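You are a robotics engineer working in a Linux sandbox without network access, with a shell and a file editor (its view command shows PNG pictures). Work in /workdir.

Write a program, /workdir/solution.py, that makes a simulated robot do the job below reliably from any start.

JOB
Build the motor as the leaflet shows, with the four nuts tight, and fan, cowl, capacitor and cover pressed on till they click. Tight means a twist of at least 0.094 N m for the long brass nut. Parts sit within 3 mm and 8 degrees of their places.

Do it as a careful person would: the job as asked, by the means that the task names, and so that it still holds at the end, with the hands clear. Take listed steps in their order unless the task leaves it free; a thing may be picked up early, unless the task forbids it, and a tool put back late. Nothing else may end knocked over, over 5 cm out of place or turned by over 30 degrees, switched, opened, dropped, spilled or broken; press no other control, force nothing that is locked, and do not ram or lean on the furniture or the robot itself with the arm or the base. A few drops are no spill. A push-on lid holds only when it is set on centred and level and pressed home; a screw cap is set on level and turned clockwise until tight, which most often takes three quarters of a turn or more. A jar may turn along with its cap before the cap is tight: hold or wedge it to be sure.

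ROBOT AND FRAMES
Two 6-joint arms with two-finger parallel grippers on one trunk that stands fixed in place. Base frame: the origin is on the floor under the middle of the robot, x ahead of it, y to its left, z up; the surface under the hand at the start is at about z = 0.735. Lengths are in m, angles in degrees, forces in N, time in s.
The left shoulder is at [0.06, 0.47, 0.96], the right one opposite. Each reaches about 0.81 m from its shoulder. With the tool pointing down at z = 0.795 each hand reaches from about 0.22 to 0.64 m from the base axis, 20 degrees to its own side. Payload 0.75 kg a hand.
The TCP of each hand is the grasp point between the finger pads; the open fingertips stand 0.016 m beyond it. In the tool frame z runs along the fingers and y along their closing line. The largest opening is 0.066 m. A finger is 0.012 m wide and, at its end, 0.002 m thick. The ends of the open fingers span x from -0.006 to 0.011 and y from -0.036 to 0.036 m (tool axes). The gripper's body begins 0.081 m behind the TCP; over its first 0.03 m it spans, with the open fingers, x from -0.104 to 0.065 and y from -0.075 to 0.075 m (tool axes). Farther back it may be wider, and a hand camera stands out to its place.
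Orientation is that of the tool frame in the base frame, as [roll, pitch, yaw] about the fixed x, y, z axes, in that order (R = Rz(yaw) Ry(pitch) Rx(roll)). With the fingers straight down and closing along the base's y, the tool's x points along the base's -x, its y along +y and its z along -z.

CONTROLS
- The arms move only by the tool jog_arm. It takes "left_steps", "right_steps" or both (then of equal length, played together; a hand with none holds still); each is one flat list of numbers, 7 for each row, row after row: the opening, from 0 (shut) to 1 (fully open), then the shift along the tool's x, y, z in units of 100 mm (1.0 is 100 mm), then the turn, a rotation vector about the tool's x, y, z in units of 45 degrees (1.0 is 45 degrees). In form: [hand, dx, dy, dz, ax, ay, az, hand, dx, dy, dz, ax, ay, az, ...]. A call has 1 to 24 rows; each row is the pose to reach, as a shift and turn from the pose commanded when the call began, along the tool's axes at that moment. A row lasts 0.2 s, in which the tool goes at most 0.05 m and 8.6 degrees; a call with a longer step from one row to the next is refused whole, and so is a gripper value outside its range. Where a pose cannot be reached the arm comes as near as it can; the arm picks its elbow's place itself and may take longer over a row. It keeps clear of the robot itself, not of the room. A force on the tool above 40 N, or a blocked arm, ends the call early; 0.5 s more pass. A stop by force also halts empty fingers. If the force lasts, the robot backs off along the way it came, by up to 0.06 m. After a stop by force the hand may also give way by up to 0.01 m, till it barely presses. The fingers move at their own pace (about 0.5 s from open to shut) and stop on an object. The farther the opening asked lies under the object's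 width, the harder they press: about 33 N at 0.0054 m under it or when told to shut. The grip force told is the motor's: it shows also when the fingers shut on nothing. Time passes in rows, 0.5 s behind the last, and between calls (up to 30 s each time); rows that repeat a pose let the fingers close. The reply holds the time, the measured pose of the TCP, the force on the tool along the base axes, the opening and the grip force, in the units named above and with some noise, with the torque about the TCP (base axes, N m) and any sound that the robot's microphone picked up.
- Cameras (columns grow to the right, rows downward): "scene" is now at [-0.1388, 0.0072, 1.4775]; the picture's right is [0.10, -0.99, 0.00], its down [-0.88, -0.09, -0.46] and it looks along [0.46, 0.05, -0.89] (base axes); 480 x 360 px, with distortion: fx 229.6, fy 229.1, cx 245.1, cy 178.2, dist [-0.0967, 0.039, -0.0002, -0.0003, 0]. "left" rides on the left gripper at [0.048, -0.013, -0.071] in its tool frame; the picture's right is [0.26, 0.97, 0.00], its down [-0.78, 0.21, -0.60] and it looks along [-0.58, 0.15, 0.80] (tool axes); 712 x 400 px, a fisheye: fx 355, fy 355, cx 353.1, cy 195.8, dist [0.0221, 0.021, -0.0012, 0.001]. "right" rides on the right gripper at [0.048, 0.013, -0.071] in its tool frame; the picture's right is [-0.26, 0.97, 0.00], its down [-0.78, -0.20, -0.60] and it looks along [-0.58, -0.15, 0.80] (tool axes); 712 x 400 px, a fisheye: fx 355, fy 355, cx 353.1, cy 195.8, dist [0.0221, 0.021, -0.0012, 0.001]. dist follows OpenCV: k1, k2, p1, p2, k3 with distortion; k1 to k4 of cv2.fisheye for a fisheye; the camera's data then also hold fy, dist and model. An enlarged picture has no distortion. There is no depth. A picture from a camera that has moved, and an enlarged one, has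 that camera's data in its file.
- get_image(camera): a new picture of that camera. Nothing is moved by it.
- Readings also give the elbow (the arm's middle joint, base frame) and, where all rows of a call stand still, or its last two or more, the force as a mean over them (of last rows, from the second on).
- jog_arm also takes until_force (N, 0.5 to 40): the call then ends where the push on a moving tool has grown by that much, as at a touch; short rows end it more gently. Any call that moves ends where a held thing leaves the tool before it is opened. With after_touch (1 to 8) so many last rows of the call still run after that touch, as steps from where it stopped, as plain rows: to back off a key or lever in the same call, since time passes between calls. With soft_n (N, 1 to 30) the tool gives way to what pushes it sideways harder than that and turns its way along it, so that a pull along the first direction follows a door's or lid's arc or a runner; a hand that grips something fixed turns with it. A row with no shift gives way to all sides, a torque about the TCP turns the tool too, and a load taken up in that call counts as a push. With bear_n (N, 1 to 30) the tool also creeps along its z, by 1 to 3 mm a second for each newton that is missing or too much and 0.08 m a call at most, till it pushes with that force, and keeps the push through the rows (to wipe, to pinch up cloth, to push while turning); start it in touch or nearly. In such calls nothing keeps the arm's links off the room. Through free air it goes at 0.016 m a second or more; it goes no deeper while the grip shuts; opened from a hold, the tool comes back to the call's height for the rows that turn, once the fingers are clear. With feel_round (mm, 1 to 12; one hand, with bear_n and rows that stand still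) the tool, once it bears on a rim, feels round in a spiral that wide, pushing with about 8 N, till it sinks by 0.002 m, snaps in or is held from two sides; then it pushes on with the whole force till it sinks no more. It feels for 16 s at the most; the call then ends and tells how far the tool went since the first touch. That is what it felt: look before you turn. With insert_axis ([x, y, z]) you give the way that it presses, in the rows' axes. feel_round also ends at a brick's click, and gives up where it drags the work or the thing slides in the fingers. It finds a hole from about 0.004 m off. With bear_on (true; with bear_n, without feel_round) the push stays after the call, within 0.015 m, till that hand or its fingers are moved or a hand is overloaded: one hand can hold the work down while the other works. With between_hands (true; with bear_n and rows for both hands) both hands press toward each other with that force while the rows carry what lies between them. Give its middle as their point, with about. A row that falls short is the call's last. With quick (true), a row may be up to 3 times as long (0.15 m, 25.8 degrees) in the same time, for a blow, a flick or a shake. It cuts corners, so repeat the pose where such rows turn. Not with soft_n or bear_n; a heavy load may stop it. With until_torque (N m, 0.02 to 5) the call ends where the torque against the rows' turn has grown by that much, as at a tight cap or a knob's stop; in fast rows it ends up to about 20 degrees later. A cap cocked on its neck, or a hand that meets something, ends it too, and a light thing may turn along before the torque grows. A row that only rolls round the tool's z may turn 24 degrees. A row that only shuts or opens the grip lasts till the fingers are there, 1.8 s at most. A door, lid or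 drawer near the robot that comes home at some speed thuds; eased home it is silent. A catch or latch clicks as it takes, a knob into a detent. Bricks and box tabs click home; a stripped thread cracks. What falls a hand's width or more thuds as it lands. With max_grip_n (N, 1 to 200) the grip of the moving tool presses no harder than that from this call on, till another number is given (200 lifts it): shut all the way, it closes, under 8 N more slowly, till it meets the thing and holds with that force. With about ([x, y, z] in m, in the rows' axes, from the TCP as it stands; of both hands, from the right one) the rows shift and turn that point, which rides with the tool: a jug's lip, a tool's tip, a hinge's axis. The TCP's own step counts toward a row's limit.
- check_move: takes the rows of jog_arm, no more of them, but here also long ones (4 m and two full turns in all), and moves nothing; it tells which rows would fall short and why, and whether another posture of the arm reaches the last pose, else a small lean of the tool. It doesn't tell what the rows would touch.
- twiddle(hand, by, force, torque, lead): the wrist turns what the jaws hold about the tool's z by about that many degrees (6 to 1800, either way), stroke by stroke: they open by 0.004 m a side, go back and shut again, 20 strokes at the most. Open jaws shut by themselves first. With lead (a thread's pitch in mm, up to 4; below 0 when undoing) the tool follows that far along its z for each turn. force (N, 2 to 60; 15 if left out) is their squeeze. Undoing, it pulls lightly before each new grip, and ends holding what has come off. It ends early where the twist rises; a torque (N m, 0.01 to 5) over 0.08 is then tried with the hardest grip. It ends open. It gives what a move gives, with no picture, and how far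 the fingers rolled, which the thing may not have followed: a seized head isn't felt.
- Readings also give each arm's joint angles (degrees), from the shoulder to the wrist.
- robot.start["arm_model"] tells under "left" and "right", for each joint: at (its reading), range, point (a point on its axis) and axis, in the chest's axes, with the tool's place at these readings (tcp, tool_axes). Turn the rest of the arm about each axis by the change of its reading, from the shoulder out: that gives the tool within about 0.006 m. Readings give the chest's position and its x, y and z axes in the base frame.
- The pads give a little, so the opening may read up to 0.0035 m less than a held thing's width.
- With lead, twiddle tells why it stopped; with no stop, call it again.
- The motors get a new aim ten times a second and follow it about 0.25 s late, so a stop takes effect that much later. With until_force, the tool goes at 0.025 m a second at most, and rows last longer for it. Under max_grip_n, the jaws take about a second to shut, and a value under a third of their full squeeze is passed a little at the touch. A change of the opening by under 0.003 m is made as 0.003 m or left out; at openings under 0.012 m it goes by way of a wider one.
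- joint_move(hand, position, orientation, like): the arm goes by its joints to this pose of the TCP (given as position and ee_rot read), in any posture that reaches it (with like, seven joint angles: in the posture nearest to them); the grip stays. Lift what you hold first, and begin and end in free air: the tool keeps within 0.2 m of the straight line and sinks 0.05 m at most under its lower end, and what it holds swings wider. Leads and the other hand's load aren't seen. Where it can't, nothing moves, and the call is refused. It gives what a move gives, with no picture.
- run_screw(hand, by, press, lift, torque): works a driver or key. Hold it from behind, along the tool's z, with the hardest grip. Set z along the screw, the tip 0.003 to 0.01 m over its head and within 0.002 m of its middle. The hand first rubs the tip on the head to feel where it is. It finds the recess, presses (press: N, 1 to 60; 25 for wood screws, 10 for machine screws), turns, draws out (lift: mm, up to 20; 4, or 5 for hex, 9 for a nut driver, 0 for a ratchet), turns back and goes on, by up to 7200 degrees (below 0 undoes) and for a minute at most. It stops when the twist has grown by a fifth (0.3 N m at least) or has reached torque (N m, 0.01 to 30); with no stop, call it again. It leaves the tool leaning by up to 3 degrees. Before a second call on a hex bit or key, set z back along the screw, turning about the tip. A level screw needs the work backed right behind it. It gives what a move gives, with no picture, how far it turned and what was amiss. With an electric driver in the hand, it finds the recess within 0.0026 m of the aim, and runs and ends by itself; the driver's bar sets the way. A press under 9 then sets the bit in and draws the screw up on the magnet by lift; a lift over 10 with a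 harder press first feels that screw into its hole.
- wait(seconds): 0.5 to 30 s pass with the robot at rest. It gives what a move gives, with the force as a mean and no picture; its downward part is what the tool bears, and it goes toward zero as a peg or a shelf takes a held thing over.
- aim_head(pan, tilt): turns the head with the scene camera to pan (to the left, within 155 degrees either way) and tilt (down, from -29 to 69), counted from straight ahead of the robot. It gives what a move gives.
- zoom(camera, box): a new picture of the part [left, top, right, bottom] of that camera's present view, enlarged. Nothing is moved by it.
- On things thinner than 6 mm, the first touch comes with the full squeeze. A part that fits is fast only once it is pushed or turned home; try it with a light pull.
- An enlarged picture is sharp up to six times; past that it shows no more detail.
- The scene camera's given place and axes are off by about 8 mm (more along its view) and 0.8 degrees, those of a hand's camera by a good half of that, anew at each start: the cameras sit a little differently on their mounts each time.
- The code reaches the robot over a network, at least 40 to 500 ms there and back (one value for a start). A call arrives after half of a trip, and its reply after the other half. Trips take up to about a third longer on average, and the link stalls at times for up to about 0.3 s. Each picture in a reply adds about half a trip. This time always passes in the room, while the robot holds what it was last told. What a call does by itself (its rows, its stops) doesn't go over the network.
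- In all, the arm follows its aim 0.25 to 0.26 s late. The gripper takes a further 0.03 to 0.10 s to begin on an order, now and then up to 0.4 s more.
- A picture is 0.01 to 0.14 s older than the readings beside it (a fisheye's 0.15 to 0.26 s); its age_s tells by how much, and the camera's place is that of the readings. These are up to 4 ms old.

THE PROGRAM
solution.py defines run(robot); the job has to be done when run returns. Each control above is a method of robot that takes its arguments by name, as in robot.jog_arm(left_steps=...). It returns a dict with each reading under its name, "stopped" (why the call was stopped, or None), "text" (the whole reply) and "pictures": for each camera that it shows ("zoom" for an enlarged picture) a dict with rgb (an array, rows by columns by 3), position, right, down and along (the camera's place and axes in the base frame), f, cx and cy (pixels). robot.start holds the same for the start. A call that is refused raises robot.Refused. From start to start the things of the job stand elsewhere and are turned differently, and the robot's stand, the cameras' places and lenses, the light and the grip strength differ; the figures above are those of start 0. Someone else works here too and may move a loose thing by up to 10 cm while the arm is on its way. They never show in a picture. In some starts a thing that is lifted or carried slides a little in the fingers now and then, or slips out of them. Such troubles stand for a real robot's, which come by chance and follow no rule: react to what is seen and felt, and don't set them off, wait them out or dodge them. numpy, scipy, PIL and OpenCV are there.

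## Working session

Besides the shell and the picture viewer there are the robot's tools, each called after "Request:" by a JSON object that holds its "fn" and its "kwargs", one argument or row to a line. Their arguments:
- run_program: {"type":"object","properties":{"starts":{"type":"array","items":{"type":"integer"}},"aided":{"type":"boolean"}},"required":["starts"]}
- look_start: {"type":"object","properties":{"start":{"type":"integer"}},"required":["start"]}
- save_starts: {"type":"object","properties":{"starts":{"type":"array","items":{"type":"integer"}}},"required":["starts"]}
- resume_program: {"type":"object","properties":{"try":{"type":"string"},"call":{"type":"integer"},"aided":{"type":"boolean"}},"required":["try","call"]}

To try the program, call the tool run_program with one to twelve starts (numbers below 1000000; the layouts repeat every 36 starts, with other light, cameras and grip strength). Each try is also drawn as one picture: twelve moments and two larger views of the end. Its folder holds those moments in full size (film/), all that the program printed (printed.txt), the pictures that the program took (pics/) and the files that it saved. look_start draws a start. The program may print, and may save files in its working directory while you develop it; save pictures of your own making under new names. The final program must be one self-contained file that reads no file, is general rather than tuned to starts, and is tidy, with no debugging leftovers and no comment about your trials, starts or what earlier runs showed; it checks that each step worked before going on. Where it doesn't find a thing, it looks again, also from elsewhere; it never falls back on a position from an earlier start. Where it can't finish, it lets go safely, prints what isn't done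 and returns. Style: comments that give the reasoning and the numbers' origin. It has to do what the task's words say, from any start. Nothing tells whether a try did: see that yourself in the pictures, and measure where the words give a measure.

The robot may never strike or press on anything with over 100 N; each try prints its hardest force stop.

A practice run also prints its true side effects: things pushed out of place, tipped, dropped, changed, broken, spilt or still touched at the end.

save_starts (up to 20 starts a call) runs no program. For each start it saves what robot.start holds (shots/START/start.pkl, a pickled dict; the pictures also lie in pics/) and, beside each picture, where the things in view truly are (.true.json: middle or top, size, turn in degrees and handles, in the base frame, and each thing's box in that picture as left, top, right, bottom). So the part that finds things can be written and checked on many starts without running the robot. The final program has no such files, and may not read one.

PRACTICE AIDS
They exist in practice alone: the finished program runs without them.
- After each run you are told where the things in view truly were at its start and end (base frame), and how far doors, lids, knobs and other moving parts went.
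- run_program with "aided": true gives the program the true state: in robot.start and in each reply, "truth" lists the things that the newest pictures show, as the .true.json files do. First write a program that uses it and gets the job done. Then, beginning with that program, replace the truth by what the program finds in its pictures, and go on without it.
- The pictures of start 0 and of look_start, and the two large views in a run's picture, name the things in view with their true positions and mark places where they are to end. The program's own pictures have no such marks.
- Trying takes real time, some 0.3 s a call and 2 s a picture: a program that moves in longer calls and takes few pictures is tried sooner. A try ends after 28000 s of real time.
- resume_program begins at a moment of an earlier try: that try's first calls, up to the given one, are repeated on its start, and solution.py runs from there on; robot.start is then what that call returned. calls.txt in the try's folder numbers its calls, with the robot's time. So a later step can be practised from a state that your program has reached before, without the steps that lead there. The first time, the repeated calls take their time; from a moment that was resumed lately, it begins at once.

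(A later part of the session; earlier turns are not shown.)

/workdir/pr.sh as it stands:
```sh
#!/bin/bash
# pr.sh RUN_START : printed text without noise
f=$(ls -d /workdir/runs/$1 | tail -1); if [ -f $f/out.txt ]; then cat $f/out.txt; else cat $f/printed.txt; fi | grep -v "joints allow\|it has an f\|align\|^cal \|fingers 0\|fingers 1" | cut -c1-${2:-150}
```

```bash
cd /workdir; cat exp7.py | head -80; ls runs/016_start0; cut -c1-170 runs/016_start1/out.txt | head -150
```

```text
def main(robot):
    link=Link(robot); A={s:Arm(link,s,np.eye(4)) for s in SHOULDER}
    for s,arm in A.items():
        q=rest_joints(s); T=forward(s,q)
        link.call('joint_move',hand=s,position=[float(x) for x in T[:3,3]],orientation=[float(x) for x in Rotation.from_matrix(T[:3,:3]).as_euler('xyz',degrees=True)]); arm.aim=q
    s='left'; arm=A[s]; point=PAD; now=lambda: apply(arm.tool,point); rng=np.random.default_rng(1)
    for r,lean,turn in ((.60,15,20),(.66,35,-15)):
        T=pose(SHOULDER[s]+[r,0,-.05],tool_axes(turn*DEG,lean*DEG)); target=apply(T,point); q0=arm.geometry.joints(T); print('q',np.degrees(q0).round())
        up=lambda h,off=(0,0): arm.geometry.joints(shifted(T,np.array([*off,h])*MM))
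        for how in ('wait','jog'):
            arm.swing(up(40)); arm.follow([up(h) for h in (30,20,12,6,3,0)]); out=[now()-target]
            for k in range(5):
                link.call('wait',seconds=1) if how=='wait' else arm.send([arm.aim]*3); out.append(now()-target)
            print(how,*(np.array(out).T/MM).round(1))
        out=[]
        for k in range(8):
            off=rng.uniform(-1,1,2)
            arm.follow([up(22,(off[0],off[1]+3))]*2); arm.follow([up(h,(off[0],off[1]+h*.14)) for h in (18,14,11,8,6,4,2,0)]); out.append(now()-target-np.r_[off,0]*MM)
        print('repeat',*(np.array(out).T/MM).round(1))
        out=[]
        for k in range(8):
            off=rng.uniform(-1.5,1.5,2); c=up(0,off); c=c-arm.sag(c); band=np.array([.3,.9,.6,.15,.15,.3])*DEG
            arm.send([c+band*a*(-1)**i for i,a in enumerate(np.linspace(1.5,.5,11)) for _ in (0,1)]+[c,c]); out.append(now()-target-np.r_[off,0]*MM)
        print('dither',*(np.array(out).T/MM).round(1))
calls.txt
film
film.png
log.pkl
out.txt
pics
printed.txt
solution.py
left fingers 1.0 [-5.48 -1.58  8.16] [0.05 0.26 0.02]
right fingers 1.0 [0.98 1.73 4.35] [-0.11 -0.15  0.19]
cal left 0 15 0.85 [-2.2   3.86 -1.49] [ 0.5   0.56 -1.21]
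cal left 0 38 0.87 [ 1.   -0.16 -0.85] [ 0.1  -0.05  0.2 ]
cal left -45 25 0.88 [ 1.09 -0.99 -0.18] [ 0.19 -0.04  0.12]
cal left 45 25 0.81 [ 0.91 -0.1  -0.6 ] [ 0.11  0.12 -0.09]
cal left 20 0 0.84 [0.26 0.17 0.16] [ 0.06 -0.01  0.02]
cal left -20 8 0.9 [-0.24  0.32 -0.23] [ 0.05 -0.04 -0.01]
left rms [0.17 0.22 0.11] [0.03 0.02 0.02]
cal right 0 15 0.81 [-4.46 -8.78 -4.59] [-1.94  0.49  3.59]
cal right 0 38 0.83 [ 1.5  -1.33 -0.64] [-0.18 -0.18 -0.33]
cal right -45 25 0.84 [-0.88  0.86 -0.27] [0.11 0.02 0.03]
cal right 45 25 0.86 [ 0.   -0.04  0.47] [ 0.06 -0.06  0.  ]
cal right 20 0 0.84 [ 0.13 -0.27 -0.2 ] [-0.05 -0.02  0.02]
cal right -20 8 0.81 [ 0.17 -0.13  0.04] [-0.   -0.02  0.01]
right rms [0.08 0.06 0.07] [0.02 0.01 0.01]
order [0, 1, 2, 3, 4, 5, 8, 12, 14, 15, 16, 17] extra False
0 wave spring left lean 40 heading -45 cost 5.8 t 66
   measure 0.89 [ 0.09  0.2  -0.07] [-0.09 -0.21  3.13] at [-124.58  159.72    7.93] tilt 0.2
   at grasp [ 1.02  0.25 -0.3 ] [ 0.1   0.   -0.04]
   width 24.3 force 9.5
    align 0.70 [-0.06  0.    0.09]
    align 0.74 [ 0.18 -0.17  0.17]
   measure 0.91 [ 0.88 -0.51 -0.43] [-1.25 -0.01 -0.83] at [ 0.52  0.36 78.03] tilt 1.1
    align 0.81 [-0.03  0.1   0.15]
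    align 0.82 [-0.06 -0.22  0.12]
   measure 0.92 [0.14 0.23 0.11] [1.13 0.87 0.09] at [ 0.7   0.28 55.67] tilt 1.6
    sink [ 1.12 -0.29 55.59] short 1.9 [0.3, 0.0, 2.4]
    align 0.64 [-0.12  0.24  0.24]
    align 0.78 [-0.03 -0.16  0.1 ]
   measure 1.00 [ 0.25  0.38 -0.06] [-1.37  1.49  0.09] at [ 0.25  0.38 41.94] tilt 2.0
  => gap -0.1
1 bearing left lean 40 heading -45 cost 6.2 t 118
   measure 0.92 [-0.17  0.23 -0.04] [-0.14 -0.04 -0.  ] at [-124.78  279.39    5.96] tilt 0.1
   at grasp [-0.55  0.12  0.34] [-0.23 -0.15  0.07]
   width 24.6 force 19.3
    align 0.70 [-0.19  0.2   0.1 ]
    align 0.85 [-0.2  -0.2   0.18]
   measure 0.78 [ 1.06 -0.7  -0.29] [ 0.11 -1.12  0.  ] at [-0.84  0.1  78.29] tilt 0.8
    align 0.82 [-0.12  0.03  0.08]
    align 0.90 [-0.2  -0.23  0.19]
   measure 0.76 [-0.36  0.29 -0.08] [-0.12  0.83 -0.  ] at [-0.47 -0.23 53.08] tilt 0.9
    sink [-0.43  0.49 48.42] short 0.9 [0.7, -0.1, 2.2]
    align 0.80 [ 0.02 -0.11  0.6 ]
    align 0.93 [-0.03 -0.13  0.25]
   measure 0.91 [-0.27  0.16 -0.17] [ 0.89 -0.09  0.  ] at [-0.27  0.16 43.33] tilt 0.9
  => gap -0.2
2 stator left lean 30 heading 0 cost 2.4 t 181
   measure 0.83 [ 1.16  0.14 -0.23] [-0.08 -0.08  0.  ] at [-135.68   88.02   -0.23] tilt 0.1
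   at grasp [-0.    0.42  0.46] [-0.1   0.24  0.03]
   width 59.2 force 32.9
    align 0.87 [-0.24  0.08  0.15]
    align 0.75 [-0.26 -0.06  0.37]
   measure 0.84 [0.22 0.22 0.11] [0.09 0.15 0.  ] at [ 0.73  0.06 75.48] tilt 0.3
    align 0.89 [-0.17  0.16 -0.15]
    align 0.92 [-0.13 -0.46  0.32]
   measure 0.81 [-0.47 -0.22 -0.01] [-0.13  0.2  -0.  ] at [-0.54 -0.58 50.53] tilt 0.5
    sink [-0.69 -0.36 42.99] short -1.5 [-1.3, 2.8, -5.8]
    sink [-0.6  -0.58 41.79] short 0.8 [-1.4, 1.4, -1.9]
    press 6 [  0.28  -0.24 103.29] [0.1, 0.0, 7.6]
    align 0.63 [ 0.36  0.07 -0.07]
    align 0.91 [-0.02 -0.15 -0.06]
   measure 0.66 [-0.66 -0.29  1.54] [-0.24  0.23  0.  ] at [-0.66 -0.29 43.19] tilt 0.3
  => gap 1.5
3 rotor left lean 25 heading -45 cost 1.0 t 235
   measure 0.86 [-0.22 -0.23 -0.06] [-0.14  0.06  0.  ] at [ 25.76 256.28  -0.56] tilt 0.2
   at grasp [-0.26  0.25 -0.23] [-0.23  0.15  0.  ]
   width 9.4 force 33.2
    align 0.80 [-0.19 -0.06 -0.57]
    align 0.73 [-0.18 -0.79  0.34]
   measure 0.59 [0.49 0.69 0.  ] [0.59 0.05 0.  ] at [ 2.1  -0.28 87.4 ] tilt 0.7
    align 0.81 [-0.24  0.12 -0.78]
    align 0.70 [-0.11 -0.51  0.15]
   measure 0.64 [0.28 0.3  0.18] [ 0.32 -0.06  0.  ] at [ 0.23  0.4  64.79] tilt 0.2
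    sink [ 0.57  0.04 60.4 ] short 1.6 [0.4, 0.5, -0.8]
    sink [ 0.51 -0.52 54.71] short 0.3 [0.4, 0.1, -1.4]
    sink [ 0.61 -0.41 48.4 ] short -0.3 [0.5, -0.6, -1.4]
    sink [ 1.   -0.71 43.5 ] short 1.1 [0.6, -0.2, -1.5]
    sink [ 0.74 -0.75 36.98] short -0.5 [-0.3, 0.3, -1.1]
    sink [-0.02 -0.61 31.39] short 0.4 [0.1, -0.8, -0.6]
    sink [ 0.77 -0.71 25.38] short -0.0 [0.6, 0.0, -1.6]
    sink [ 0.97 -0.91 19.18] short -0.2 [0.5, -0.4, -0.9]
    sink [ 0.86 -1.3  17.57] short 1.1 [-1.6, 1.1, 2.1]
    press 6 [  0.76  -1.39 129.53] [-0.6, 0.9, 8.2]
    align 0.77 [ 0.04 -0.25 -0.13]
    align 0.81 [-0.28 -0.52  0.11]
   measure 0.81 [-0.16 -0.11  0.2 ] [0.12 0.14 0.  ] at [-0.16 -0.11 17.2 ] tilt 0.2
  => gap 0.2
4 bearing left lean 20 heading -45 cost 1.1 t 294
   measure 0.83 [-0.21 -0.11  0.02] [ 0.    0.02 -0.  ] at [-125.21  219.89    6.02] tilt 0.0
   at grasp [-0.22 -0.03  0.68] [-0.09  0.04 -0.09]
   width 24.8 force 19.0
    align 0.64 [ 0.04 -0.38 -0.02]
    align 0.91 [-0.27 -0.37 -0.01]
   measure 0.77 [ 0.42  0.07 -0.57] [ 0.02  0.29 -0.  ] at [ -0.16   0.16 171.51] tilt 0.4
    align 0.66 [-0.49 -0.06 -0.54]
    align 0.81 [-0.08 -0.31  0.11]
   measure 0.62 [0.2  0.08 0.11] [-0.03  0.27  0.  ] at [  0.28   0.29 147.23] tilt 0.2
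    sink [ -0.13   0.34 141.23] short -0.0 [1.2, -0.8, 1.5]
    sink [  0.07  -0.15 135.62] short 0.4 [0.8, -0.4, 0.9]
    sink [  0.24  -0.21 128.21] short -1.4 [-0.2, -0.6, 1.1]
    sink [ -0.24   0.26 123.12] short 0.9 [0.3, -0.8, 1.6]
    sink [ -0.07  -0.2  117.01] short -0.1 [0.0, -0.1, 1.0]
    sink [ -0.44   0.47 111.21] short 0.2 [1.0, -0.6, 1.9]
    sink [ -0.17   0.11 104.3 ] short -0.9 [1.1, -1.6, 1.9]
    sink [ -0.15  -0.12 103.4 ] short 1.1 [-2.2, 2.2, 3.1]
    press 6 [  0.22  -1.27 107.91] [1.1, -0.2, 9.1]
    align 0.79 [ 0.1  -0.42 -0.03]
    align 0.83 [-0.33  0.17 -0.14]
   measure 0.72 [-0.09  0.15 -0.08] [ 0.11  0.51 -0.  ] at [ -0.09   0.15 103.12] tilt 0.5
  => gap -0.1
5 top end shield left lean 20 heading -68 cost 0.9 t 359
   measure 0.77 [ 0.29 -0.37 -0.34] [-0.05  0.21  0.  ] at [143.47 174.71  -0.34] tilt 0.2
   at grasp [ 0.71 -0.28 -0.72] [ 0.03 -0.03 -0.26]
   width 52.2 force 33.0
    align 0.72 [ 0.06 -0.18 -0.3 ]
    align 0.73 [0.03 0.04 0.19]
   measure 0.75 [ 0.62 -0.76 -0.07] [-0.03 -0.26 -0.38] at [  0.33   1.64 158.72] tilt 0.7
    align 0.68 [ 0.01 -0.47 -0.21]
    align 0.75 [-0.12  0.09 -0.02]
   measure 0.73 [ 0.41  0.18 -0.23] [-0.03 -0.05  0.04] at [  0.28  -0.16 137.19] tilt 0.1
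    sink [  0.48  -0.75 132.78] short 1.6 [0.1, 0.7, -0.2]
    sink [ -0.41  -0.52 125.17] short -1.6 [0.8, -0.6, 0.6]
    sink [ -0.75  -0.19 120.27] short 1.1 [0.1, -1.3, 0.3]
    sink [  0.05  -0.27 114.07] short -0.2 [0.3, -0.1, 0.9]
    sink [ -0.32  -0.12 107.14] short -0.9 [-1.8, 0.5, 1.2]
    sink [  0.18  -0.41 106.45] short 3.3 [-1.6, 1.8, 6.9]
    align 0.69 [ 0.17 -0.25 -0.21]
    align 0.74 [-0.15 -0.07  0.01]
   measure 0.75 [-0.   -0.36  0.21] [-0.46 -0.23 -0.05] at [  0.18   1.21 157.98] tilt 0.2
    align 0.68 [-0.55 -0.66 -0.48]
    align 0.76 [-0.16 -0.1   0.13]
   measure 0.56 [ 0.45  0.47 -0.4 ] [ 0.55  0.15 -0.19] at [  0.07   0.21 136.17] tilt 0.5
    sink [ -0.64  -0.01 130.36] short 0.2 [0.3, -0.4, 0.8]
    sink [ -0.14  -0.3  124.14] short -0.2 [0.1, 0.9, -0.1]
    sink [  0.56  -0.78 120.45] short 2.3 [0.6, 0.2, 0.7]
    sink [  1.28  -0.52 119.86] short 5.4 [-1.7, 1.8, 10.9]
    align 0.67 [ 0.09 -0.38 -0.1 ]
    align 0.71 [0.01 0.09 0.02]
   measure 0.17 [2.13 0.73 5.53] [ 0.24 -0.16 -0.17] at [  3.28   1.78 163.6 ] tilt 0.9
   ! jog_arm {'stopped in row 3 (left hand)': 'the held thing left the tool; the commanded pose is now the measured one'}
TROUBLE the left arm was stopped: stopped in row 3 (left hand): the held thing left the tool; the commanded pose is now the measured one
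Traceback (most recent call last):
  File "solution.py", line 1472, in run
    try: main(robot)
         ~~~~^^^^^^^
  File "solution.py", line 1579, in main
    try: one(f,robot)
         ~~~^^^^^^^^^
  File "solution.py", line 1531, in one
```

```bash
cd /workdir; cat exp4.py; ./pr.sh 016_start0 150 | grep -v "sink\|measure" | sed -n '1,200p' | tail -130
```

```text
KN={'wave spring':SPRING,'small ball bearing':BEARING,'small stator':STATOR,'small rotor':ROTOR,'top end shield':SHIELD,'tie rod washer':WASHER,'slinger ring':SLINGER,'long brass nut':NUT,'cooling fan':FAN,'fan cowl':COWL,'white capacitor':CAPACITOR}
def from_truth(b,truth,M):
    for x in truth:
        if x['name'] in KN:
            k=KN[x['name']]; T=pose(np.array(x['centre'])-M-k.middle,rot_z(x['yaw']*DEG))
            if any(kk is k for kk,p in NESTS) or np.linalg.norm(T[:2,3])<.05: continue
            c=sorted([q for q in b.parts if q.kind is k and not q.fitted],key=lambda q:np.linalg.norm(q.pose[:2,3]-T[:2,3]))
            if c and (k is not NUT or np.linalg.norm(c[0].pose[:2,3]-T[:2,3])<.01 or len([q for q in b.parts if q.kind is k])==4): c[0].pose=T
            else: b.parts.append(Part(k,T))
def begin(robot):
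    if STATE:
        f=thaw(STATE,robot); (f[0] if isinstance(f,tuple) else f).link.readings=robot.start; return f
    link,A,M=setup(robot); b=Bench(pose(-M))
    for k,p in NESTS: b.parts.append(Part(k,pose(np.array(p)*MM,rot_z(55*DEG))))
    from_truth(b,robot.start['truth'],M)
    if abs(M[0]-.392)<.01:
        for k,p,y in ((COWL,(50.8,-160.8,0),0),(CAPACITOR,(-80.9,-102.3,0),0),(COVER,(-70,-183.1,0),114)):
            if not any(q.kind is k for q in b.parts): b.parts.append(Part(k,pose(np.array(p)*MM,rot_z(y*DEG))))
    f=Fitter(link,list(A.values()),b); f.step=0; f.M=M; checkpoint(robot,'cal',f); return f
RODS=[p[:2] for p in rectangle(28,28,0)]
STEPS=[Goal(SPRING,(0,0),147,53,55,42),Goal(BEARING,(0,0),147,51.2,48,43.5,tamp=15),Goal(STATOR,(0,0),147,46.75,41.65,41.65),Goal(ROTOR,(0,0),147,59,17,17),
       Goal(BEARING,(0,0),172,144,103.2,103.2,tamp=15),Goal(SHIELD,(0,0),165,135,103.6,103.6,4,tamp=30)]
STEPS+=[Goal(WASHER,r,160,131.9,126.5,119.65) for r in RODS]+[Goal(NUT,r,160,131.9,127.6,121.65,sweep=60*DEG) for r in RODS]
STEPS+=[Goal(SLINGER,(0,0),172,143.5,127.7,127.7,tamp=12.5),Goal(FAN,(0,0),172,143.5,133,133,tamp=4,clicks=True),Goal(COWL,(0,0),172,147,119.65,119.65,tamp=20,clicks=True),
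        Goal(CAPACITOR,CUP,58,27.85,8,8,tamp=8,clicks=True),Goal(COVER,BOX,64,34,27.6,27.6,2,tamp=20,clicks=True)]
UNTIL=10
def one(f,robot):
    goal=STEPS[f.step]; kind=goal.kind
    plans=[(best_plan(f.bench,f.arms,p,goal),p) for p in f.bench.parts if p.kind is kind and not p.fitted]
    if not any(x[0] for x in plans): raise Trouble('no plan for '+kind.name)
    plan,part=min([x for x in plans if x[0]],key=lambda x:x[0].cost); arm=plan.arm; T=goal.pose(0,plan.yaw)@plan.grasp.tool
    say(f.step,kind.name,arm.side,'lean %.0f heading %.0f cost %.1f t %.0f'%(plan.grasp.lean/DEG,np.degrees(np.arctan2(-T[0,1],T[1,1])),plan.cost,f.link.readings['time_s']))
    f.take(part,plan); eyes=f.bring(plan,goal); goal.explore=goal.clicks or kind is NUT
    if goal.explore: checkpoint(robot,f'over{f.step}',(f,plan,eyes))
    f.insert(plan,goal,eyes)
    if kind is NUT:
        z=apply(arm.tool,arm.held[:3,3])[2]; tight=0
        for k in range(NSTROKES):
            f.stroke(plan,goal,max(z-.5*MM,goal.home),k==0)
            if k%10==0:
                part.pose=goal.pose(z,plan.yaw); f.measure(part,f.views_at_motor(part,eyes),spread(.4,2,1,5),[goal.pose(z-d*MM,plan.yaw) for d in (0,2,4)]); z=part.pose[2,3]
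            if arm.width>13*MM and k>3: tight+=1
            if tight>=(5 if getattr(f,'extra',0) else 2): break
    elif goal.clicks: print('   clicked',f.press(arm,plan.grasp.pad,28))
    elif goal.release==goal.home: f.press(arm,plan.grasp.pad,6)
    part.pose=arm.tool@arm.held
    f.let_go(arm,plan.grasp,max(22*MM,goal.entry+14*MM-goal.release if kind is not COWL else 0))
    gap=f.above_home(part,goal,eyes)
    if goal.tamp and (gap is None or gap>1.2*MM):
        print('   tamp',f.tamp(plan,goal,part,28 if goal.clicks else 10)); gap=f.above_home(part,goal,eyes)
    say('  => gap',None if gap is None else round(gap/MM,1))
    part.pose=goal.pose(goal.home,plan.yaw); part.fitted=True
    z=apply(arm.tool,FINGERTIP)[2]
    if z<.14 and goal.at@goal.at<.002: arm.glide(shifted(arm.tool,(.15-z)*UP),8*MM)
NSTROKES=48
def main(robot):
    f=begin(robot)
    while f.step<UNTIL:
        try: one(f,robot)
        except Trouble as t:
            say('TROUBLE',t)
            if 'not where' not in str(t) or getattr(f,'lost',0)>2: raise
            f.lost=getattr(f,'lost',0)+1
            for a in f.arms: f.park(a)
            f.link.call('aim_head',pan=4,tilt=52); from_truth(f.bench,f.link.call('get_image',camera='scene')['truth'],f.M); continue
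        f.step+=1; checkpoint(robot,f'done{f.step}',f)
left rms [0.1  0.19 0.09] [0.07 0.01 0.04]
right rms [0.14 0.07 0.08] [0.01 0.01 0.02]
order [17, 18, 0, 1, 2, 3, 4, 5, 8, 12, 14, 15, 16] extra True
17 capacitor left lean 5 heading -75 cost 0.1 t 90
   at grasp [-0.79  0.45 -0.46] [ 0.11 -0.21  0.2 ]
   width 23.8 force 19.0
    press 6 [ 0.02 70.68 52.48] [0.1, -0.7, 8.8]
   ! jog_arm {'heard': 'snap'}
    press 12 [-0.   71.22 48.29] [2.5, -2.8, 11.8]
    press 18 [ 0.19 71.21 47.99] [0.7, -1.8, 18.3]
    press 24 [-0.65 72.8  41.39] [3.0, -3.2, 17.2]
    press 30 [-0.88 75.18 31.73] [5.7, -5.5, 18.9]
    press 36 [-1.31 76.65 27.44] [3.2, -3.7, 32.1]
   clicked False
  => gap -0.2
18 cover right lean 5 heading 90 cost 0.2 t 177
   at grasp [0.34 0.54 0.17] [ 0.07 -0.03 -0.12]
   width 49.1 force 19.2
    press 6 [ -0.65 -68.89  41.98] [-0.1, -1.6, 7.2]
    press 12 [ -0.71 -69.79  40.78] [2.4, 2.0, 10.6]
    press 18 [ -0.64 -70.81  38.68] [2.6, 1.1, 17.4]
    press 24 [ -0.76 -71.36  36.77] [2.9, 3.5, 21.6]
    press 30 [ -0.46 -72.19  34.06] [3.4, 5.5, 26.0]
    press 32 [ -0.32 -72.16  33.86] [3.0, 4.2, 35.4]
   clicked False
  => gap 1.1
0 wave spring left lean 40 heading -135 cost 6.0 t 253
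   at grasp [ 0.75 -0.54  0.33] [ 0.24 -0.16 -0.18]
   width 24.7 force 9.6
  => gap -0.4
1 bearing left lean 40 heading -135 cost 5.3 t 348
   at grasp [ 0.97  0.16 -0.14] [ 0.26 -0.36  0.08]
   width 24.3 force 19.4
  => gap -0.2
2 stator left lean 5 heading -83 cost 0.1 t 440
   at grasp [-0.16 -0.13 -0.86] [0.11 0.03 0.09]
   width 59.5 force 32.6
    press 6 [ -0.87  -0.08 103.64] [2.9, -2.6, 7.2]
  => gap 0.1
3 rotor left lean 10 heading -53 cost 0.1 t 537
   at grasp [ 0.54  0.31 -0.41] [-0.03  0.16  0.01]
   width 9.4 force 33.6
    press 6 [ -0.96   0.22 129.11] [-0.2, -0.1, 8.5]
  => gap 0.3
4 bearing left lean 0 heading -60 cost 0.1 t 616
   at grasp [-0.34  0.9  -0.12] [0.13 0.09 0.13]
   width 24.8 force 19.3
    press 6 [ -1.31   1.5  108.26] [-2.2, 3.0, 7.5]
  => gap -0.1
5 top end shield left lean 15 heading -22 cost 1.1 t 693
   at grasp [ 0.5  -0.15  0.72] [-0.02 -0.2  -0.05]
   width 52.3 force 33.2
TROUBLE no clear way for the left hand
Traceback (most recent call last):
  File "solution.py", line 1472, in run
    try: main(robot)
         ~~~~^^^^^^^
  File "solution.py", line 1579, in main
    try: one(f,robot)
         ~~~^^^^^^^^^
  File "solution.py", line 1529, in one
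    f.take(part,plan); eyes=f.bring(plan,goal); goal.explore=goal.clicks or kind is NUT
                            ~~~~~~~^^^^^^^^^^^
  File "solution.py", line 1338, in bring
    self.move(arm, arm.geometry.joints(goal.pose(goal.clear, plan.yaw) @ inverse(arm.held)))
    ~~~~~~~~~^^^^^^^^^^^^^^^^^^^^^^^^^^^^^^^^^^^^^^^^^^^^^^^^^^^^^^^^^^^^^^^^^^^^^^^^^^^^^^^
  File "solution.py", line 1248, in move
    vias = route(self.bench, arm, q, points, but)
  File "solution.py", line 1126, in route
    raise Trouble(f"no clear way for the {arm.side} hand")
<run_path>.Trouble: no clear way for the left hand

^^^^^^^^^^^^^^^^^^^^^^^^^^^^^^^^^^^^^^^^^^^^^^^^^^^^^^^^
  File "solution.py", line 1248, in move
    vias = route(self.bench, arm, q, points, but)
  File "solution.py", line 1126, in route
    raise Trouble(f"no clear way for the {arm.side} hand")
<run_path>.Trouble: no clear way for the left hand

calls 356 real 1073 cpu 40
```

```bash
cd /workdir; for s in 7 10 14 16 19; do echo "== $s"; ./pr.sh 016_start$s 150 | grep -v "sink\|at grasp\|rms" | awk '/^(6|7|8|9|10|11|12|13|14|15|16) /{p=1} p' | awk '/stroke/{n++; if(n>3 && n<33) next} {print}' | grep -v "File\|\^\^\|~~" | head -70; done | cut -c1-140 | head -210
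```

```text
== 7
6 washer right lean 40 heading 45 cost 2.9 t 693
   measure 0.74 [-0.93  0.31 -0.34] [-0.14 -0.27 -0.  ] at [-128.76 -197.73    7.66] tilt 0.3
   width 13.4 force 10.0
   measure 0.67 [1.03 1.65 1.16] [-0.36  0.01 -0.  ] at [ 28.82  28.81 161.47] tilt 0.5
   measure 0.84 [ 1.45  0.99 -1.11] [ 0.5  -0.18  0.  ] at [ 29.43  29.51 133.37] tilt 0.4
   measure 0.80 [ 0.15  0.14 -0.02] [ 0.16 -0.03  0.  ] at [ 28.99  27.81 135.03] tilt 0.4
   measure 0.42 [-1.42  0.7  10.19] [1.47 2.18 0.  ] at [ 26.58  28.7  129.84] tilt 2.6
  => gap None
10 nut right lean 45 heading 68 cost 4.2 t 782
   measure 0.95 [ 0.18 -0.49 -0.4 ] [-0.09 -0.03  1.49] at [-171.12  -55.49   -0.4 ] tilt 0.1
TROUBLE out of the right arm's reach
14 slinger ring left lean 45 heading -45 cost 4.5 t 804
   measure 0.87 [-0.02  0.06 -0.19] [ 0.02 -0.02  0.  ] at [ 84.98 280.06   5.81] tilt 0.0
   width 19.2 force 9.2
   measure 0.89 [-0.36  0.33 -0.2 ] [-0.06  0.27 -0.  ] at [ -1.17  -4.88 174.21] tilt 0.5
   measure 0.64 [-0.2  -0.4   0.06] [ 0.41 -0.26 -0.  ] at [ -0.46  -0.29 145.54] tilt 0.5
    press 6 [  1.8   -1.78 128.25] [-4.4, 3.9, 9.0]
   measure 0.96 [-0.17  0.32 -0.36] [-0.21 -0.25  0.  ] at [ -0.17   0.32 127.34] tilt 0.3
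  => gap -0.4
15 fan right lean 30 heading 45 cost 1.2 t 870
   measure 0.55 [-0.07 -0.1  -0.15] [ 0.05  0.01 -0.34] at [ 125.36 -131.42   -0.15] tilt 0.0
   width 0.0 force 15.7
TROUBLE the fingers missed the fan
16 cowl right lean 30 heading 38 cost 1.3 t 896
   measure 0.89 [ 0.68 -0.25 -0.66] [-0.01 -0.    0.  ] at [  77.54 -257.06   -1.16] tilt 0.0
   width 59.0 force 19.4
   measure 0.72 [-0.07  0.54 -0.32] [ 0.28  0.01 -0.  ] at [ -0.29   3.28 172.26] tilt 0.2
   measure 0.72 [-0.74 -0.01 -0.36] [-0.36  0.37 -0.  ] at [ -0.53   0.43 150.77] tilt 0.4
    press 6 [  1.72   0.42 144.62] [0.4, 0.4, 10.0]
    press 12 [  0.53  -0.62 137.62] [-1.0, -0.8, 11.8]
    press 18 [ -1.73  -2.61 123.44] [3.7, 3.1, 12.7]
    press 24 [ -1.63  -3.04 122.86] [0.4, 0.3, 22.3]
    press 30 [ -1.55  -3.22 122.56] [4.8, 3.9, 29.7]
   clicked False
   measure 0.43 [-0.02  0.5   0.01] [-0.14  0.98  0.  ] at [ -0.02   0.5  119.66] tilt 1.0
    press 6 [  0.62  -0.29 148.66] [-1.4, -1.3, 6.5]
    press 12 [ -1.96  -2.3  138.03] [-2.4, -2.1, 7.1]
    press 18 [ -8.36  -5.83 127.19] [-5.6, -4.6, 18.5]
    press 24 [ -9.57  -6.51 126.98] [-2.9, -3.6, 29.3]
   ! jog_arm {'heard': 'thud', 'stopped in row 4 (right hand)': 'the held thing left the tool; the commanded pose is now the measured one'}
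TROUBLE the right arm was stopped: stopped in row 4 (right hand): the held thing left the tool; the commanded pose is now the measured one
   ! get_image {'taken': ''}
no capacitor
calls 523 real 1589 cpu 45
== 10
6 washer left lean 30 heading 7 cost 3.1 t 443
   measure 0.76 [ 0.95 -0.39 -0.24] [ 0.07  0.17 -0.  ] at [-129.82 -149.72    7.76] tilt 0.2
   width 13.5 force 9.9
   measure 0.84 [ 0.92  0.23 -0.21] [-3.1  -0.66 -0.  ] at [ 30.07  28.93 159.8 ] tilt 2.9
   measure 0.94 [-0.13  0.41 -0.17] [ 0.16  1.24 -0.  ] at [ 28.57  28.5  135.78] tilt 1.0
   measure 0.98 [-0.48 -0.7  -0.21] [-0.33  0.17 -0.  ] at [ 27.52  27.3  119.44] tilt 0.4
  => gap -0.2
10 nut left lean 20 heading -15 cost 1.1 t 500
   measure 0.97 [-0.48 -0.56 -0.27] [-0.17 -0.01 -0.92] at [-171.77   15.17   -0.27] tilt 0.2
   width 12.0 force 33.1
   measure 0.75 [0.89 0.21 0.11] [ 0.3  -1.22  2.45] at [ 30.5   28.34 161.6 ] tilt 1.5
   measure 0.92 [-0.17 -0.08 -0.02] [ 0.12  0.54 -0.51] at [ 27.73  27.54 133.13] tilt 0.7
    stroke t 565 w 12.0 f 34 [ 0.39 -0.39 -0.35] [-0.17  0.11 -0.4 ] roll 0.54 [-6.2, 4.2, -1.0] [0.08, -0.01, 0.08] 
   measure 0.89 [ 0.19 -0.03  0.05] [-0.56 -0.16  0.39] at [ 28.19  27.97 127.09] tilt 0.6
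    stroke t 571 w 12.0 f 33 [ 0.39 -0.69 -1.19] [-0.37  0.06  0.  ] roll 0.25 [-7.1, 4.9, 0.8] [0.03, -0.07, 0.05] 
    stroke t 576 w 12.0 f 33 [-0.21  0.31 -1.19] [ 0.28 -0.07 -0.29] roll 0.20 [-6.5, 4.7, 0.7] [0.08, -0.06, 0.06] 
   measure 0.90 [ 0.18  0.01 -1.62] [-0.57  0.21  0.01] at [ 28.18  28.01 125.47] tilt 0.6
   measure 0.88 [ 0.15  0.01 -1.71] [-0.73 -0.08  0.68] at [ 28.15  28.01 123.76] tilt 0.7
   measure 0.98 [ 0.18  0.2  -1.74] [-0.25 -0.17  0.73] at [ 28.18  28.2  122.02] tilt 0.3
    stroke t 736 w 12.0 f 33 [-0.67 -0.06 -0.94] [-0.   -0.14 -0.07] roll 0.12 [-7.1, 4.3, 0.1] [0.08, -0.08, 0.05] 
    stroke t 742 w 12.0 f 33 [-0.57 -1.06 -1.64] [-0.15  0.01 -0.24] roll 0.31 [-6.1, 4.4, -0.1] [0.06, -0.14, 0.06] 
    stroke t 747 w 12.0 f 33 [-0.77  0.54 -0.74] [ 0.1   0.27 -0.11] roll 0.12 [-4.6, 2.6, -0.5] [0.05, -0.1, 0.06] 
    stroke t 752 w 12.0 f 33 [-0.77 -0.46 -0.74] [-0.1   0.22 -0.41] roll 0.48 [-4.4, 4.2, 0.2] [0.08, 0.02, 0.1] 
    stroke t 757 w 12.0 f 33 [-0.77  0.44 -0.34] [-0.03 -0.05 -0.1 ] roll 0.20 [-4.8, 2.2, -0.9] [0.05, -0.12, 0.09] 
    stroke t 763 w 12.0 f 33 [-0.97 -0.16 -0.54] [-0.05  0.04 -0.24] roll 0.29 [-3.5, 3.1, 0.2] [0.1, 0.03, 0.08] 
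    stroke t 768 w 12.0 f 33 [-0.87 -0.06 -1.34] [ 0.22  0.2  -0.38] roll 0.27 [-3.8, 4.4, -0.5] [0.06, -0.01, 0.1] 
    stroke t 773 w 12.5 f 32 [-0.97  0.54 -2.14] [ 0.43 -0.22 -0.99] roll 0.94 [-5.4, 3.7, 0.4] [-0.03, -0.07, 0.27] 
    stroke t 778 w 12.3 f 33 [-0.97  0.84 -2.04] [ 0.07 -0.03 -0.9 ] roll 1.14 [-4.2, 3.5, 0.7] [0.0, 0.01, 0.26] 
   measure 0.72 [-0.01 -0.56 -1.83] [ 0.18 -0.16  0.99] at [ 27.99  27.44 120.19] tilt 0.2
    stroke t 784 w 12.3 f 33 [-1.17  0.24 -0.94] [ 0.12  0.18 -0.08] roll 0.03 [-4.3, 4.6, 0.0] [0.0, 0.0, -0.03] 
    stroke t 790 w 13.0 f 33 [-0.87 -0.46 -0.94] [ 0.14  0.09 -0.34] roll 0.23 [-5.1, 3.8, -0.8] [0.02, 0.02, -0.01] 
    stroke t 795 w 13.8 f 33 [-1.17  0.54 -1.14] [ 0.36  0.05 -0.7 ] roll 0.60 [-3.7, 3.0, 0.3] [-0.01, 0.01, 0.19] 
    stroke t 800 w 13.5 f 33 [-1.17  0.24 -1.14] [ 0.19 -0.09 -0.77] roll 0.78 [-4.7, 2.8, -2.1] [-0.04, 0.1, 0.28] 
    stroke t 805 w 13.5 f 33 [-0.77 -0.96 -0.24] [ 0.12 -0.21 -0.83] roll 0.73 [-4.6, 2.1, -1.2] [-0.01, 0.01, 0.3] 
    stroke t 811 w 13.0 f 33 [-1.07  0.34 -1.34] [ 0.43 -0.22 -0.89] roll 0.77 [-4.4, 2.4, -0.2] [0.01, -0.01, 0.29] 
    stroke t 816 w 12.5 f 33 [-0.87 -0.56 -1.04] [ 0.04 -0.32 -0.9 ] roll 0.96 [-5.2, 3.2, -0.8] [-0.02, -0.05, 0.35] 
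   measure 0.41 [ 0.05 -0.1   0.37] [-0.1   3.24 -4.23] at [ 28.05  27.9  122.02] tilt 3.2
  => gap None
14 slinger ring left lean 20 heading -45 cost 0.7 t 820
   measure 0.75 [ 0.52  0.08 -0.01] [-0.05 -0.05 -0.  ] at [ 84.83 279.96   5.99] tilt 0.1
   width 19.2 force 9.7
   measure 0.85 [ 0.49 -0.27 -0.25] [ 1.01  1.21 -0.  ] at [  0.56  -1.97 171.59] tilt 1.8
   measure 0.84 [-0.16 -0.03  0.11] [0.04 0.15 0.  ] at [ -0.18   0.34 146.2 ] tilt 0.2
   measure 0.88 [-0.26  0.03 -0.1 ] [0.18 1.6  0.  ] at [ -1.02  -0.18 169.83] tilt 1.9
   measure 0.74 [ 0.15 -0.07  0.09] [-0.42  0.34  0.  ] at [  0.84  -0.74 147.82] tilt 0.5
   measure 0.70 [-0.15  0.18  0.05] [ 0.02  0.07 -0.  ] at [  0.25  -0.22 146.84] tilt 0.1
   measure 0.82 [0.04 0.05 1.01] [0.87 1.   0.  ] at [  0.85  -0.   171.76] tilt 1.1
   measure 0.85 [-0.28 -0.12 -0.86] [-0.5  -0.01  0.  ] at [  0.06   0.35 144.94] tilt 0.7
   measure 0.85 [ 0.06 -0.08  0.7 ] [ 1.1   2.34 -0.  ] at [  0.55  -0.93 170.01] tilt 2.6
   measure 0.86 [ 0.27  0.29 -0.63] [-0.29  0.37  0.  ] at [  0.05   0.65 145.78] tilt 0.4
   measure 0.90 [-0.05 -0.33  1.59] [ 1.32  0.96 -0.  ] at [ -0.1   -0.39 170.74] tilt 1.4
TROUBLE the slinger ring does not go in
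   ! jog_arm {'heard': 'thud'}
15 fan right lean 35 heading 52 cost 2.2 t 948
   measure 0.63 [ 0.   -0.19 -0.45] [-0.   -0.02  0.19] at [ -19.09 -191.1    -0.45] tilt 0.0
   width 47.8 force 19.0
   measure 0.65 [ 2.06  1.6  -2.07] [ 0.   -0.11  0.21] at [  4.22   0.67 168.71] tilt 0.1
   measure 0.65 [-0.75 -0.09 -0.28] [-2.68  2.71  2.01] at [  0.16   0.27 145.5 ] tilt 3.8
    press 6 [ -2.71  -5.14 140.67] [-0.8, 1.3, 4.2]
    press 12 [ -2.37  -5.18 139.98] [2.7, 3.0, 14.6]
    press 18 [ -2.37  -5.36 138.27] [1.4, 1.5, 16.4]
   ! jog_arm {'heard': 'snap'}
    press 24 [ -3.04  -6.76 132.03] [4.1, 5.7, 24.3]
    press 28 [ -3.95  -7.57 130.02] [0.4, 0.3, 27.9]
   clicked False
   measure 0.40 [1.55 0.09 2.87] [-0.68 -1.2   1.43] at [  1.55   0.09 135.87] tilt 1.4
    press 6 [ -1.01   1.21 148.45] [-0.4, 0.1, 7.6]
    press 12 [ -0.93   1.22 148.05] [0.9, 2.7, 13.9]
    press 18 [ -0.95   1.07 147.94] [-0.4, -0.8, 18.0]
    press 24 [ -0.58   1.15 147.73] [4.8, 4.6, 27.4]
== 14
6 washer right lean 30 heading 45 cost 2.0 t 470
   measure 0.83 [ 0.2   0.11 -0.29] [-0.08 -0.16 -0.  ] at [-129.8  -149.89    7.71] tilt 0.2
   width 14.2 force 9.6
   measure 0.66 [ 0.87 -0.38 -1.25] [ 1.66 -0.54  0.  ] at [ 29.37  27.94 158.41] tilt 1.5
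   measure 0.70 [-0.71  0.58  0.11] [-0.42  0.8   0.  ] at [ 27.88  28.55 136.23] tilt 0.8
   measure 0.77 [-0.11  0.54 -0.32] [0.82 0.03 0.  ] at [ 27.89  28.54 119.33] tilt 0.8
  => gap -0.3
10 nut left lean 20 heading -22 cost 0.8 t 528
   measure 0.84 [-0.27 -0.15 -0.35] [ 0.03  0.09 -0.25] at [-157.65  -59.02   -0.35] tilt 0.1
   width 12.2 force 33.2
   measure 0.79 [ 0.72 -0.37  0.35] [-0.06 -0.68  1.02] at [ 29.65  26.59 163.48] tilt 0.9
   measure 0.83 [ 0.15 -0.02  0.05] [ 0.48 -0.46  0.13] at [ 28.14  27.57 133.87] tilt 0.8
    stroke t 585 w 12.2 f 33 [0.06 0.58 3.78] [-0.02  0.09 -0.21] roll 0.20 [-4.4, 3.2, -2.5] [0.05, -0.12, 0.04] 
   measure 0.89 [ 0.23 -0.3  -4.34] [-0.45 -0.06 -0.1 ] at [ 28.23  27.7  127.17] tilt 0.5
    stroke t 591 w 12.2 f 33 [-0.16  1.2  -0.26] [ 0.06  0.29 -0.19] roll 0.34 [-5.3, 5.4, 0.1] [0.01, -0.04, 0.05] 
    stroke t 597 w 12.2 f 33 [-0.26  0.3   0.24] [ 0.16  0.3  -0.39] roll 0.37 [-5.0, 3.5, -0.4] [0.11, -0.06, 0.06] 
   measure 0.83 [ 0.31 -0.06 -1.84] [-0.36 -0.    0.52] at [ 28.31  27.94 125.32] tilt 0.4
   measure 0.85 [ 0.46 -0.05 -1.68] [-0.27 -0.06 -0.59] at [ 28.46  27.95 123.64] tilt 0.3
   measure 0.89 [ 0.44 -0.04 -1.63] [-0.23  0.16  1.11] at [ 28.44  27.96 122.01] tilt 0.3
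    stroke t 759 w 11.9 f 33 [-1.09 -0.67  0.53] [ 0.15  0.39 -0.45] roll 0.30 [-3.6, 3.9, -0.4] [0.09, -0.06, 0.04] 
    stroke t 764 w 12.2 f 33 [-1.39  0.33 -0.27] [ 0.27  0.12 -0.15] roll -0.02 [-4.6, 2.3, -0.3] [0.01, -0.12, 0.07] 
    stroke t 770 w 11.9 f 33 [-1.29 -0.97 -0.67] [-0.02 -0.   -0.32] roll 0.24 [-5.0, 4.9, 0.4] [0.02, -0.11, 0.0] 
    stroke t 775 w 12.2 f 33 [-1.39  0.03 -0.67] [ 0.17  0.11 -0.25] roll 0.15 [-4.1, 3.7, 0.0] [0.09, 0.01, 0.08] 
    stroke t 780 w 11.9 f 33 [-1.09 -1.07  0.13] [-0.03  0.09 -0.35] roll 0.25 [-4.7, 4.4, 0.7] [0.06, 0.06, 0.08] 
    stroke t 786 w 12.2 f 33 [-1.29 -0.27 -0.57] [ 0.06  0.2  -0.58] roll 0.57 [-3.7, 4.1, 0.0] [0.08, 0.06, 0.06] 
    stroke t 791 w 12.2 f 33 [-1.39 -0.07 -0.97] [ 0.28  0.03 -0.92] roll 0.82 [-4.3, 2.9, -1.0] [0.01, 0.03, 0.28] 
    stroke t 796 w 13.5 f 33 [-1.49 -0.07 -0.47] [ 0.17  0.11 -0.65] roll 0.57 [-3.4, 3.9, 0.3] [0.0, -0.05, 0.1] 
    stroke t 802 w 13.5 f 33 [-1.49 -0.57 -0.67] [ 0.27  0.12 -0.65] roll 0.46 [-4.7, 4.8, 0.2] [-0.05, 0.03, 0.23] 
   measure 0.41 [ 0.57  0.46 -1.94] [-0.69  0.76 -0.14] at [ 28.57  28.46 120.07] tilt 1.0
    stroke t 808 w 12.9 f 33 [-1.39 -0.07 -0.17] [ 0.36  0.22 -0.88] roll 0.71 [-4.7, 4.7, 0.7] [-0.02, -0.08, 0.31] 
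    stroke t 814 w 12.2 f 33 [-1.59  0.33 -0.87] [ 0.49 -0.05 -0.49] roll 0.21 [-4.4, 3.8, -0.1] [-0.09, -0.16, 0.29] 
    stroke t 819 w 12.2 f 33 [-1.69  0.43 -1.17] [ 0.37  0.13 -0.55] roll 0.40 [-3.8, 2.6, 0.2] [0.01, -0.02, 0.22] 
    stroke t 824 w 12.2 f 33 [-1.29 -0.57 -0.37] [ 0.17  0.11 -0.35] roll 0.18 [-4.2, 5.6, 0.2] [0.04, -0.07, 0.06] 
    stroke t 830 w 13.2 f 33 [-1.79 -0.27 -1.07] [ 0.16  0.2  -0.38] roll 0.27 [-3.5, 3.7, -0.4] [-0.06, -0.04, 0.01] 
    stroke t 835 w 13.5 f 33 [-1.29 -0.27 -0.17] [ 0.26  0.31 -0.32] roll 0.13 [-4.5, 4.3, -0.8] [0.01, 0.0, 0.15] 
    stroke t 840 w 13.5 f 33 [-1.39 -0.27 -0.57] [ 0.16  0.21 -0.68] roll 0.61 [-4.2, 4.0, -0.5] [-0.04, -0.01, 0.14] 
   measure 0.34 [0.86 0.64 2.5 ] [-0.83 -0.53 -0.48] at [ 28.86  28.64 124.15] tilt 1.0
  => gap None
14 slinger ring left lean 20 heading -53 cost 0.9 t 844
   measure 0.78 [ 0.43 -0.46 -0.27] [-0.02 -0.03 -0.  ] at [ 83.93 279.86   5.73] tilt 0.0
   width 19.1 force 9.6
   measure 0.71 [ 0.24 -0.37  0.23] [-0.1  -0.34 -0.  ] at [ -1.84  -2.12 174.31] tilt 0.6
   measure 0.83 [-0.12  0.41 -0.07] [0.54 1.66 0.  ] at [ -0.63   0.16 146.38] tilt 1.8
   measure 0.67 [-0.57 -0.22  0.65] [-2.21 -0.03 -0.  ] at [ -0.81  -1.35 171.58] tilt 2.1
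   measure 0.81 [ 0.69 -0.06 -0.37] [-0.26 -0.34 -0.  ] at [  0.56  -0.03 145.81] tilt 0.5
   measure 0.78 [-0.03  0.01  0.45] [ 0.03  0.26 -0.  ] at [ -0.74  -0.38 170.89] tilt 0.2
   measure 0.67 [-0.28 -0.18 -0.4 ] [-0.2   0.17 -0.  ] at [  0.4   -0.   145.78] tilt 0.4
   measure 0.71 [-0.01 -0.01  0.11] [ 0.16 -0.    0.  ] at [ -0.3   -0.79 170.27] tilt 0.0
   measure 0.69 [-0.01 -0.12  0.04] [-0.07  0.15 -0.  ] at [ -0.21  -0.47 146.31] tilt 0.2
   measure 0.79 [0.2  0.5  0.58] [ 0.86 -0.1   0.  ] at [  0.97  -0.1  172.35] tilt 0.9
   measure 0.77 [ 0.14 -0.06 -0.72] [ 0.19 -0.37  0.  ] at [  0.87  -0.24 145.57] tilt 0.5
   measure 0.79 [ 0.1  -0.08  1.5 ] [ 0.12 -0.03  0.  ] at [  0.59   0.04 171.29] tilt 0.3
TROUBLE the slinger ring does not go in
15 fan left lean 25 heading -38 cost 1.0 t 975
   measure 0.60 [-0.47  0.08 -0.15] [-0.06 -0.01  0.01] at [146.98  78.36  -0.15] tilt 0.1
   width 47.5 force 18.4
   measure 0.42 [ 2.39 -1.09 -1.84] [0.21 0.43 2.42] at [  3.28  -0.4  169.81] tilt 0.6
   measure 0.54 [ 0.06 -1.47  0.93] [-0.1  -0.18 -0.48] at [  0.43  -1.54 147.9 ] tilt 0.2
   measure 0.65 [0.55 0.28 0.32] [-0.11  0.22  0.37] at [  0.83   0.4  146.78] tilt 0.3
    press 6 [ -1.47   2.64 142.89] [-0.8, 0.4, 11.3]
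    press 12 [ -2.01   3.16 140.58] [-1.4, 0.2, 13.8]
   ! jog_arm {'heard': 'snap'}
    press 18 [ -3.35   4.04 133.53] [3.1, -5.2, 15.7]
    press 24 [ -3.96   4.02 132.33] [2.5, -2.2, 23.1]
    press 29 [ -4.32   4.39 131.14] [2.0, -0.9, 26.1]
   clicked False
   measure 0.44 [ 1.16 -0.46  2.02] [-1.28  1.99  1.45] at [  1.16  -0.46 135.02] tilt 2.4
    press 6 [  0.19  -0.87 148.11] [1.2, -2.6, 6.1]
    press 12 [  0.31  -0.8  147.71] [0.8, -1.6, 14.9]
    press 18 [  0.32  -0.78 147.7 ] [0.9, -1.2, 19.1]
== 16
8 washer right lean 10 heading 45 cost 0.3 t 507
   measure 0.80 [ 0.16 -0.01 -0.16] [ 0.05  0.08 -0.  ] at [-130.47 -149.85    7.84] tilt 0.1
   width 14.5 force 9.7
   measure 0.68 [0.19 0.   0.33] [ 0.12 -0.53 -0.  ] at [-27.44 -28.74 162.01] tilt 0.7
   measure 0.77 [-0.07  0.95 -0.79] [-0.8   1.27  0.01] at [-27.69 -27.21 134.84] tilt 1.2
   measure 0.73 [-0.58  0.05 -0.65] [ 0.79  0.78 -0.  ] at [-28.58 -27.95 119.  ] tilt 1.1
  => gap -0.6
12 nut right lean 10 heading 75 cost 0.2 t 552
   measure 0.73 [ 0.12 -0.23 -0.21] [-0.08 -0.12  0.31] at [  95.51 -139.7    -0.21] tilt 0.1
   width 12.2 force 33.0
   measure 0.79 [ 0.53  1.35 -0.45] [-0.16  0.5   1.08] at [-27.7  -26.29 158.87] tilt 0.6
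   measure 0.72 [ 0.57 -0.4  -0.48] [ 0.7  -1.53 -1.05] at [-27.49 -28.06 135.  ] tilt 1.9
    stroke t 598 w 12.2 f 33 [-0.19  0.21 -1.25] [ 0.    0.02 -0.13] roll 0.19 [-4.7, -5.1, -0.1] [-0.06, -0.07, 0.09] 
   measure 0.74 [ 0.57 -0.29 -1.  ] [ 0.56 -0.13  0.54] at [-27.43 -28.29 126.4 ] tilt 0.6
    stroke t 604 w 12.2 f 32 [-0.89  0.2  -0.85] [-0.03  0.11 -0.03] roll 0.09 [-3.3, -5.0, 0.1] [0.14, 0.04, 0.04] 
    stroke t 610 w 12.2 f 34 [-0.79  0.2  -0.45] [-0.03  0.11 -0.33] roll 0.40 [-4.3, -5.3, 0.1] [0.13, 0.0, 0.05] 
   measure 0.86 [ 0.31 -0.33 -1.37] [0.14 0.22 0.25] at [-27.69 -28.33 125.03] tilt 0.3
   measure 0.75 [-0.62  0.14 -1.06] [-0.52 -0.84  0.05] at [-28.62 -27.86 123.97] tilt 1.0
   measure 0.88 [-0.78  0.16 -2.32] [-0.27  0.52 -0.25] at [-28.78 -27.84 121.65] tilt 0.6
    stroke t 784 w 12.2 f 33 [0.01 0.28 0.21] [ 0.03 -0.08 -0.42] roll 0.50 [-5.2, -5.3, -0.4] [0.08, -0.09, 0.05] 
    stroke t 789 w 12.2 f 33 [-1.19  0.08 -0.19] [-0.12  0.08 -0.14] roll 0.26 [-1.8, -3.9, 0.2] [0.16, 0.01, 0.03] 
    stroke t 795 w 12.2 f 33 [-0.19  0.08 -0.19] [-0.03 -0.2  -0.14] roll 0.30 [-4.4, -5.4, 0.0] [0.11, -0.01, 0.07] 
```

```bash
cd /workdir; for s in 10 14 16 19; do echo "== $s"; ./pr.sh 016_start$s 130 | awk '/^16 cowl/{p=1} p' | grep -v "File\|\^\^\|~~" | head -32; done; for s in 7 10 14 16 19; do echo "== $s"; ./pr.sh 016_start$s 130 | awk '/^[0-9]+ washer/{p=1} /^[0-9]+ nut/{p=0} p' | grep "sink\|gap\|!"; done
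```

```text
== 10
16 cowl right lean 40 heading 53 cost 2.6 t 1042
   measure 0.86 [-0.23  0.34 -0.44] [ 0.11 -0.03 -0.  ] at [  84.77 -217.66   -0.94] tilt 0.1
   at grasp [-0.58  0.39  0.12] [ 0.15  0.07 -0.15]
   width 58.7 force 19.6
   measure 0.78 [ 0.3  -0.03 -0.45] [-0.22  0.13  0.  ] at [  1.3   -4.34 172.36] tilt 0.4
   measure 0.72 [-0.22 -0.27  0.62] [-0.06  0.01 -0.  ] at [ -0.25  -0.18 150.49] tilt 0.0
    sink [ -0.84   0.43 145.69] short 1.2 [1.0, 1.3, 0.7]
    sink [ -0.07  -0.76 137.07] short -2.6 [0.7, 0.7, 1.3]
    sink [  0.06  -0.65 132.67] short 1.6 [1.3, 0.9, 0.5]
    sink [  0.64  -1.67 128.96] short 2.3 [0.9, 0.6, 1.2]
    sink [  2.04  -0.63 127.47] short 4.5 [-1.6, -1.2, 4.9]
    press 6 [  3.31   1.39 150.  ] [3.9, 2.9, 6.9]
    press 12 [  3.81   2.09 147.79] [3.7, 3.0, 13.4]
    press 18 [  4.28   2.21 146.59] [3.2, 2.4, 19.0]
   ! jog_arm {'heard': 'snap'}
    press 24 [  1.02  -1.71 126.43] [4.7, 4.0, 19.0]
    press 30 [  1.1   -1.76 125.42] [2.6, 4.9, 31.9]
   ! jog_arm {'heard': 'pop'}
   clicked False
   measure 0.36 [-0.45 -0.75  5.35] [-0.84  0.17  0.  ] at [ -0.45  -0.75 125.  ] tilt 0.9
    press 6 [ -0.31  -3.47 146.85] [1.9, 1.2, 3.4]
    press 12 [ -0.12  -3.83 145.35] [-2.7, -4.3, 14.0]
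    press 18 [ -0.68  -4.07 144.26] [2.1, 3.1, 16.8]
   ! jog_arm {'heard': 'snap'}
    press 24 [ -4.03  -8.25 122.21] [3.0, 4.8, 17.9]
    press 30 [ -3.95  -8.55 121.61] [2.6, 4.8, 27.8]
   tamp False
   measure 0.36 [-0.35 -0.59  2.65] [-0.36  0.12  0.  ] at [ -0.35  -0.59 122.3 ] tilt 0.4
  => gap None
   ! get_image {'taken': ''}
no capacitor
calls 635 real 2437 cpu 57
== 14
== 16
== 19
== 7
    sink [ 29.69  27.62 131.05] short 2.0 [1.9, 0.5, 2.9]
    sink [ 31.09  28.3  129.76] short 3.8 [1.4, 0.6, 4.9]
    sink [ 30.99  28.27 128.33] short 6.1 [-0.1, -0.8, 4.7]
    sink [ 29.17  28.36 121.35] short 1.4 [-1.6, -1.1, 6.2]
  => gap None
== 10
    sink [ 27.83  28.65 129.77] short -0.0 [0.7, -1.1, 1.4]
    sink [ 27.93  27.97 126.25] short 0.3 [-0.3, -0.9, 1.4]
  => gap -0.2
== 14
    sink [ 27.79  28.9  129.92] short -0.3 [0.9, 0.1, 2.9]
    sink [ 27.83  28.69 124.94] short -1.1 [0.1, -0.6, 1.9]
  => gap -0.3
== 16
    sink [-27.96 -27.07 130.43] short 1.6 [0.2, -0.8, 3.5]
    sink [-27.98 -27.16 123.73] short -2.3 [0.9, 0.8, 2.7]
  => gap -0.6
== 19
```

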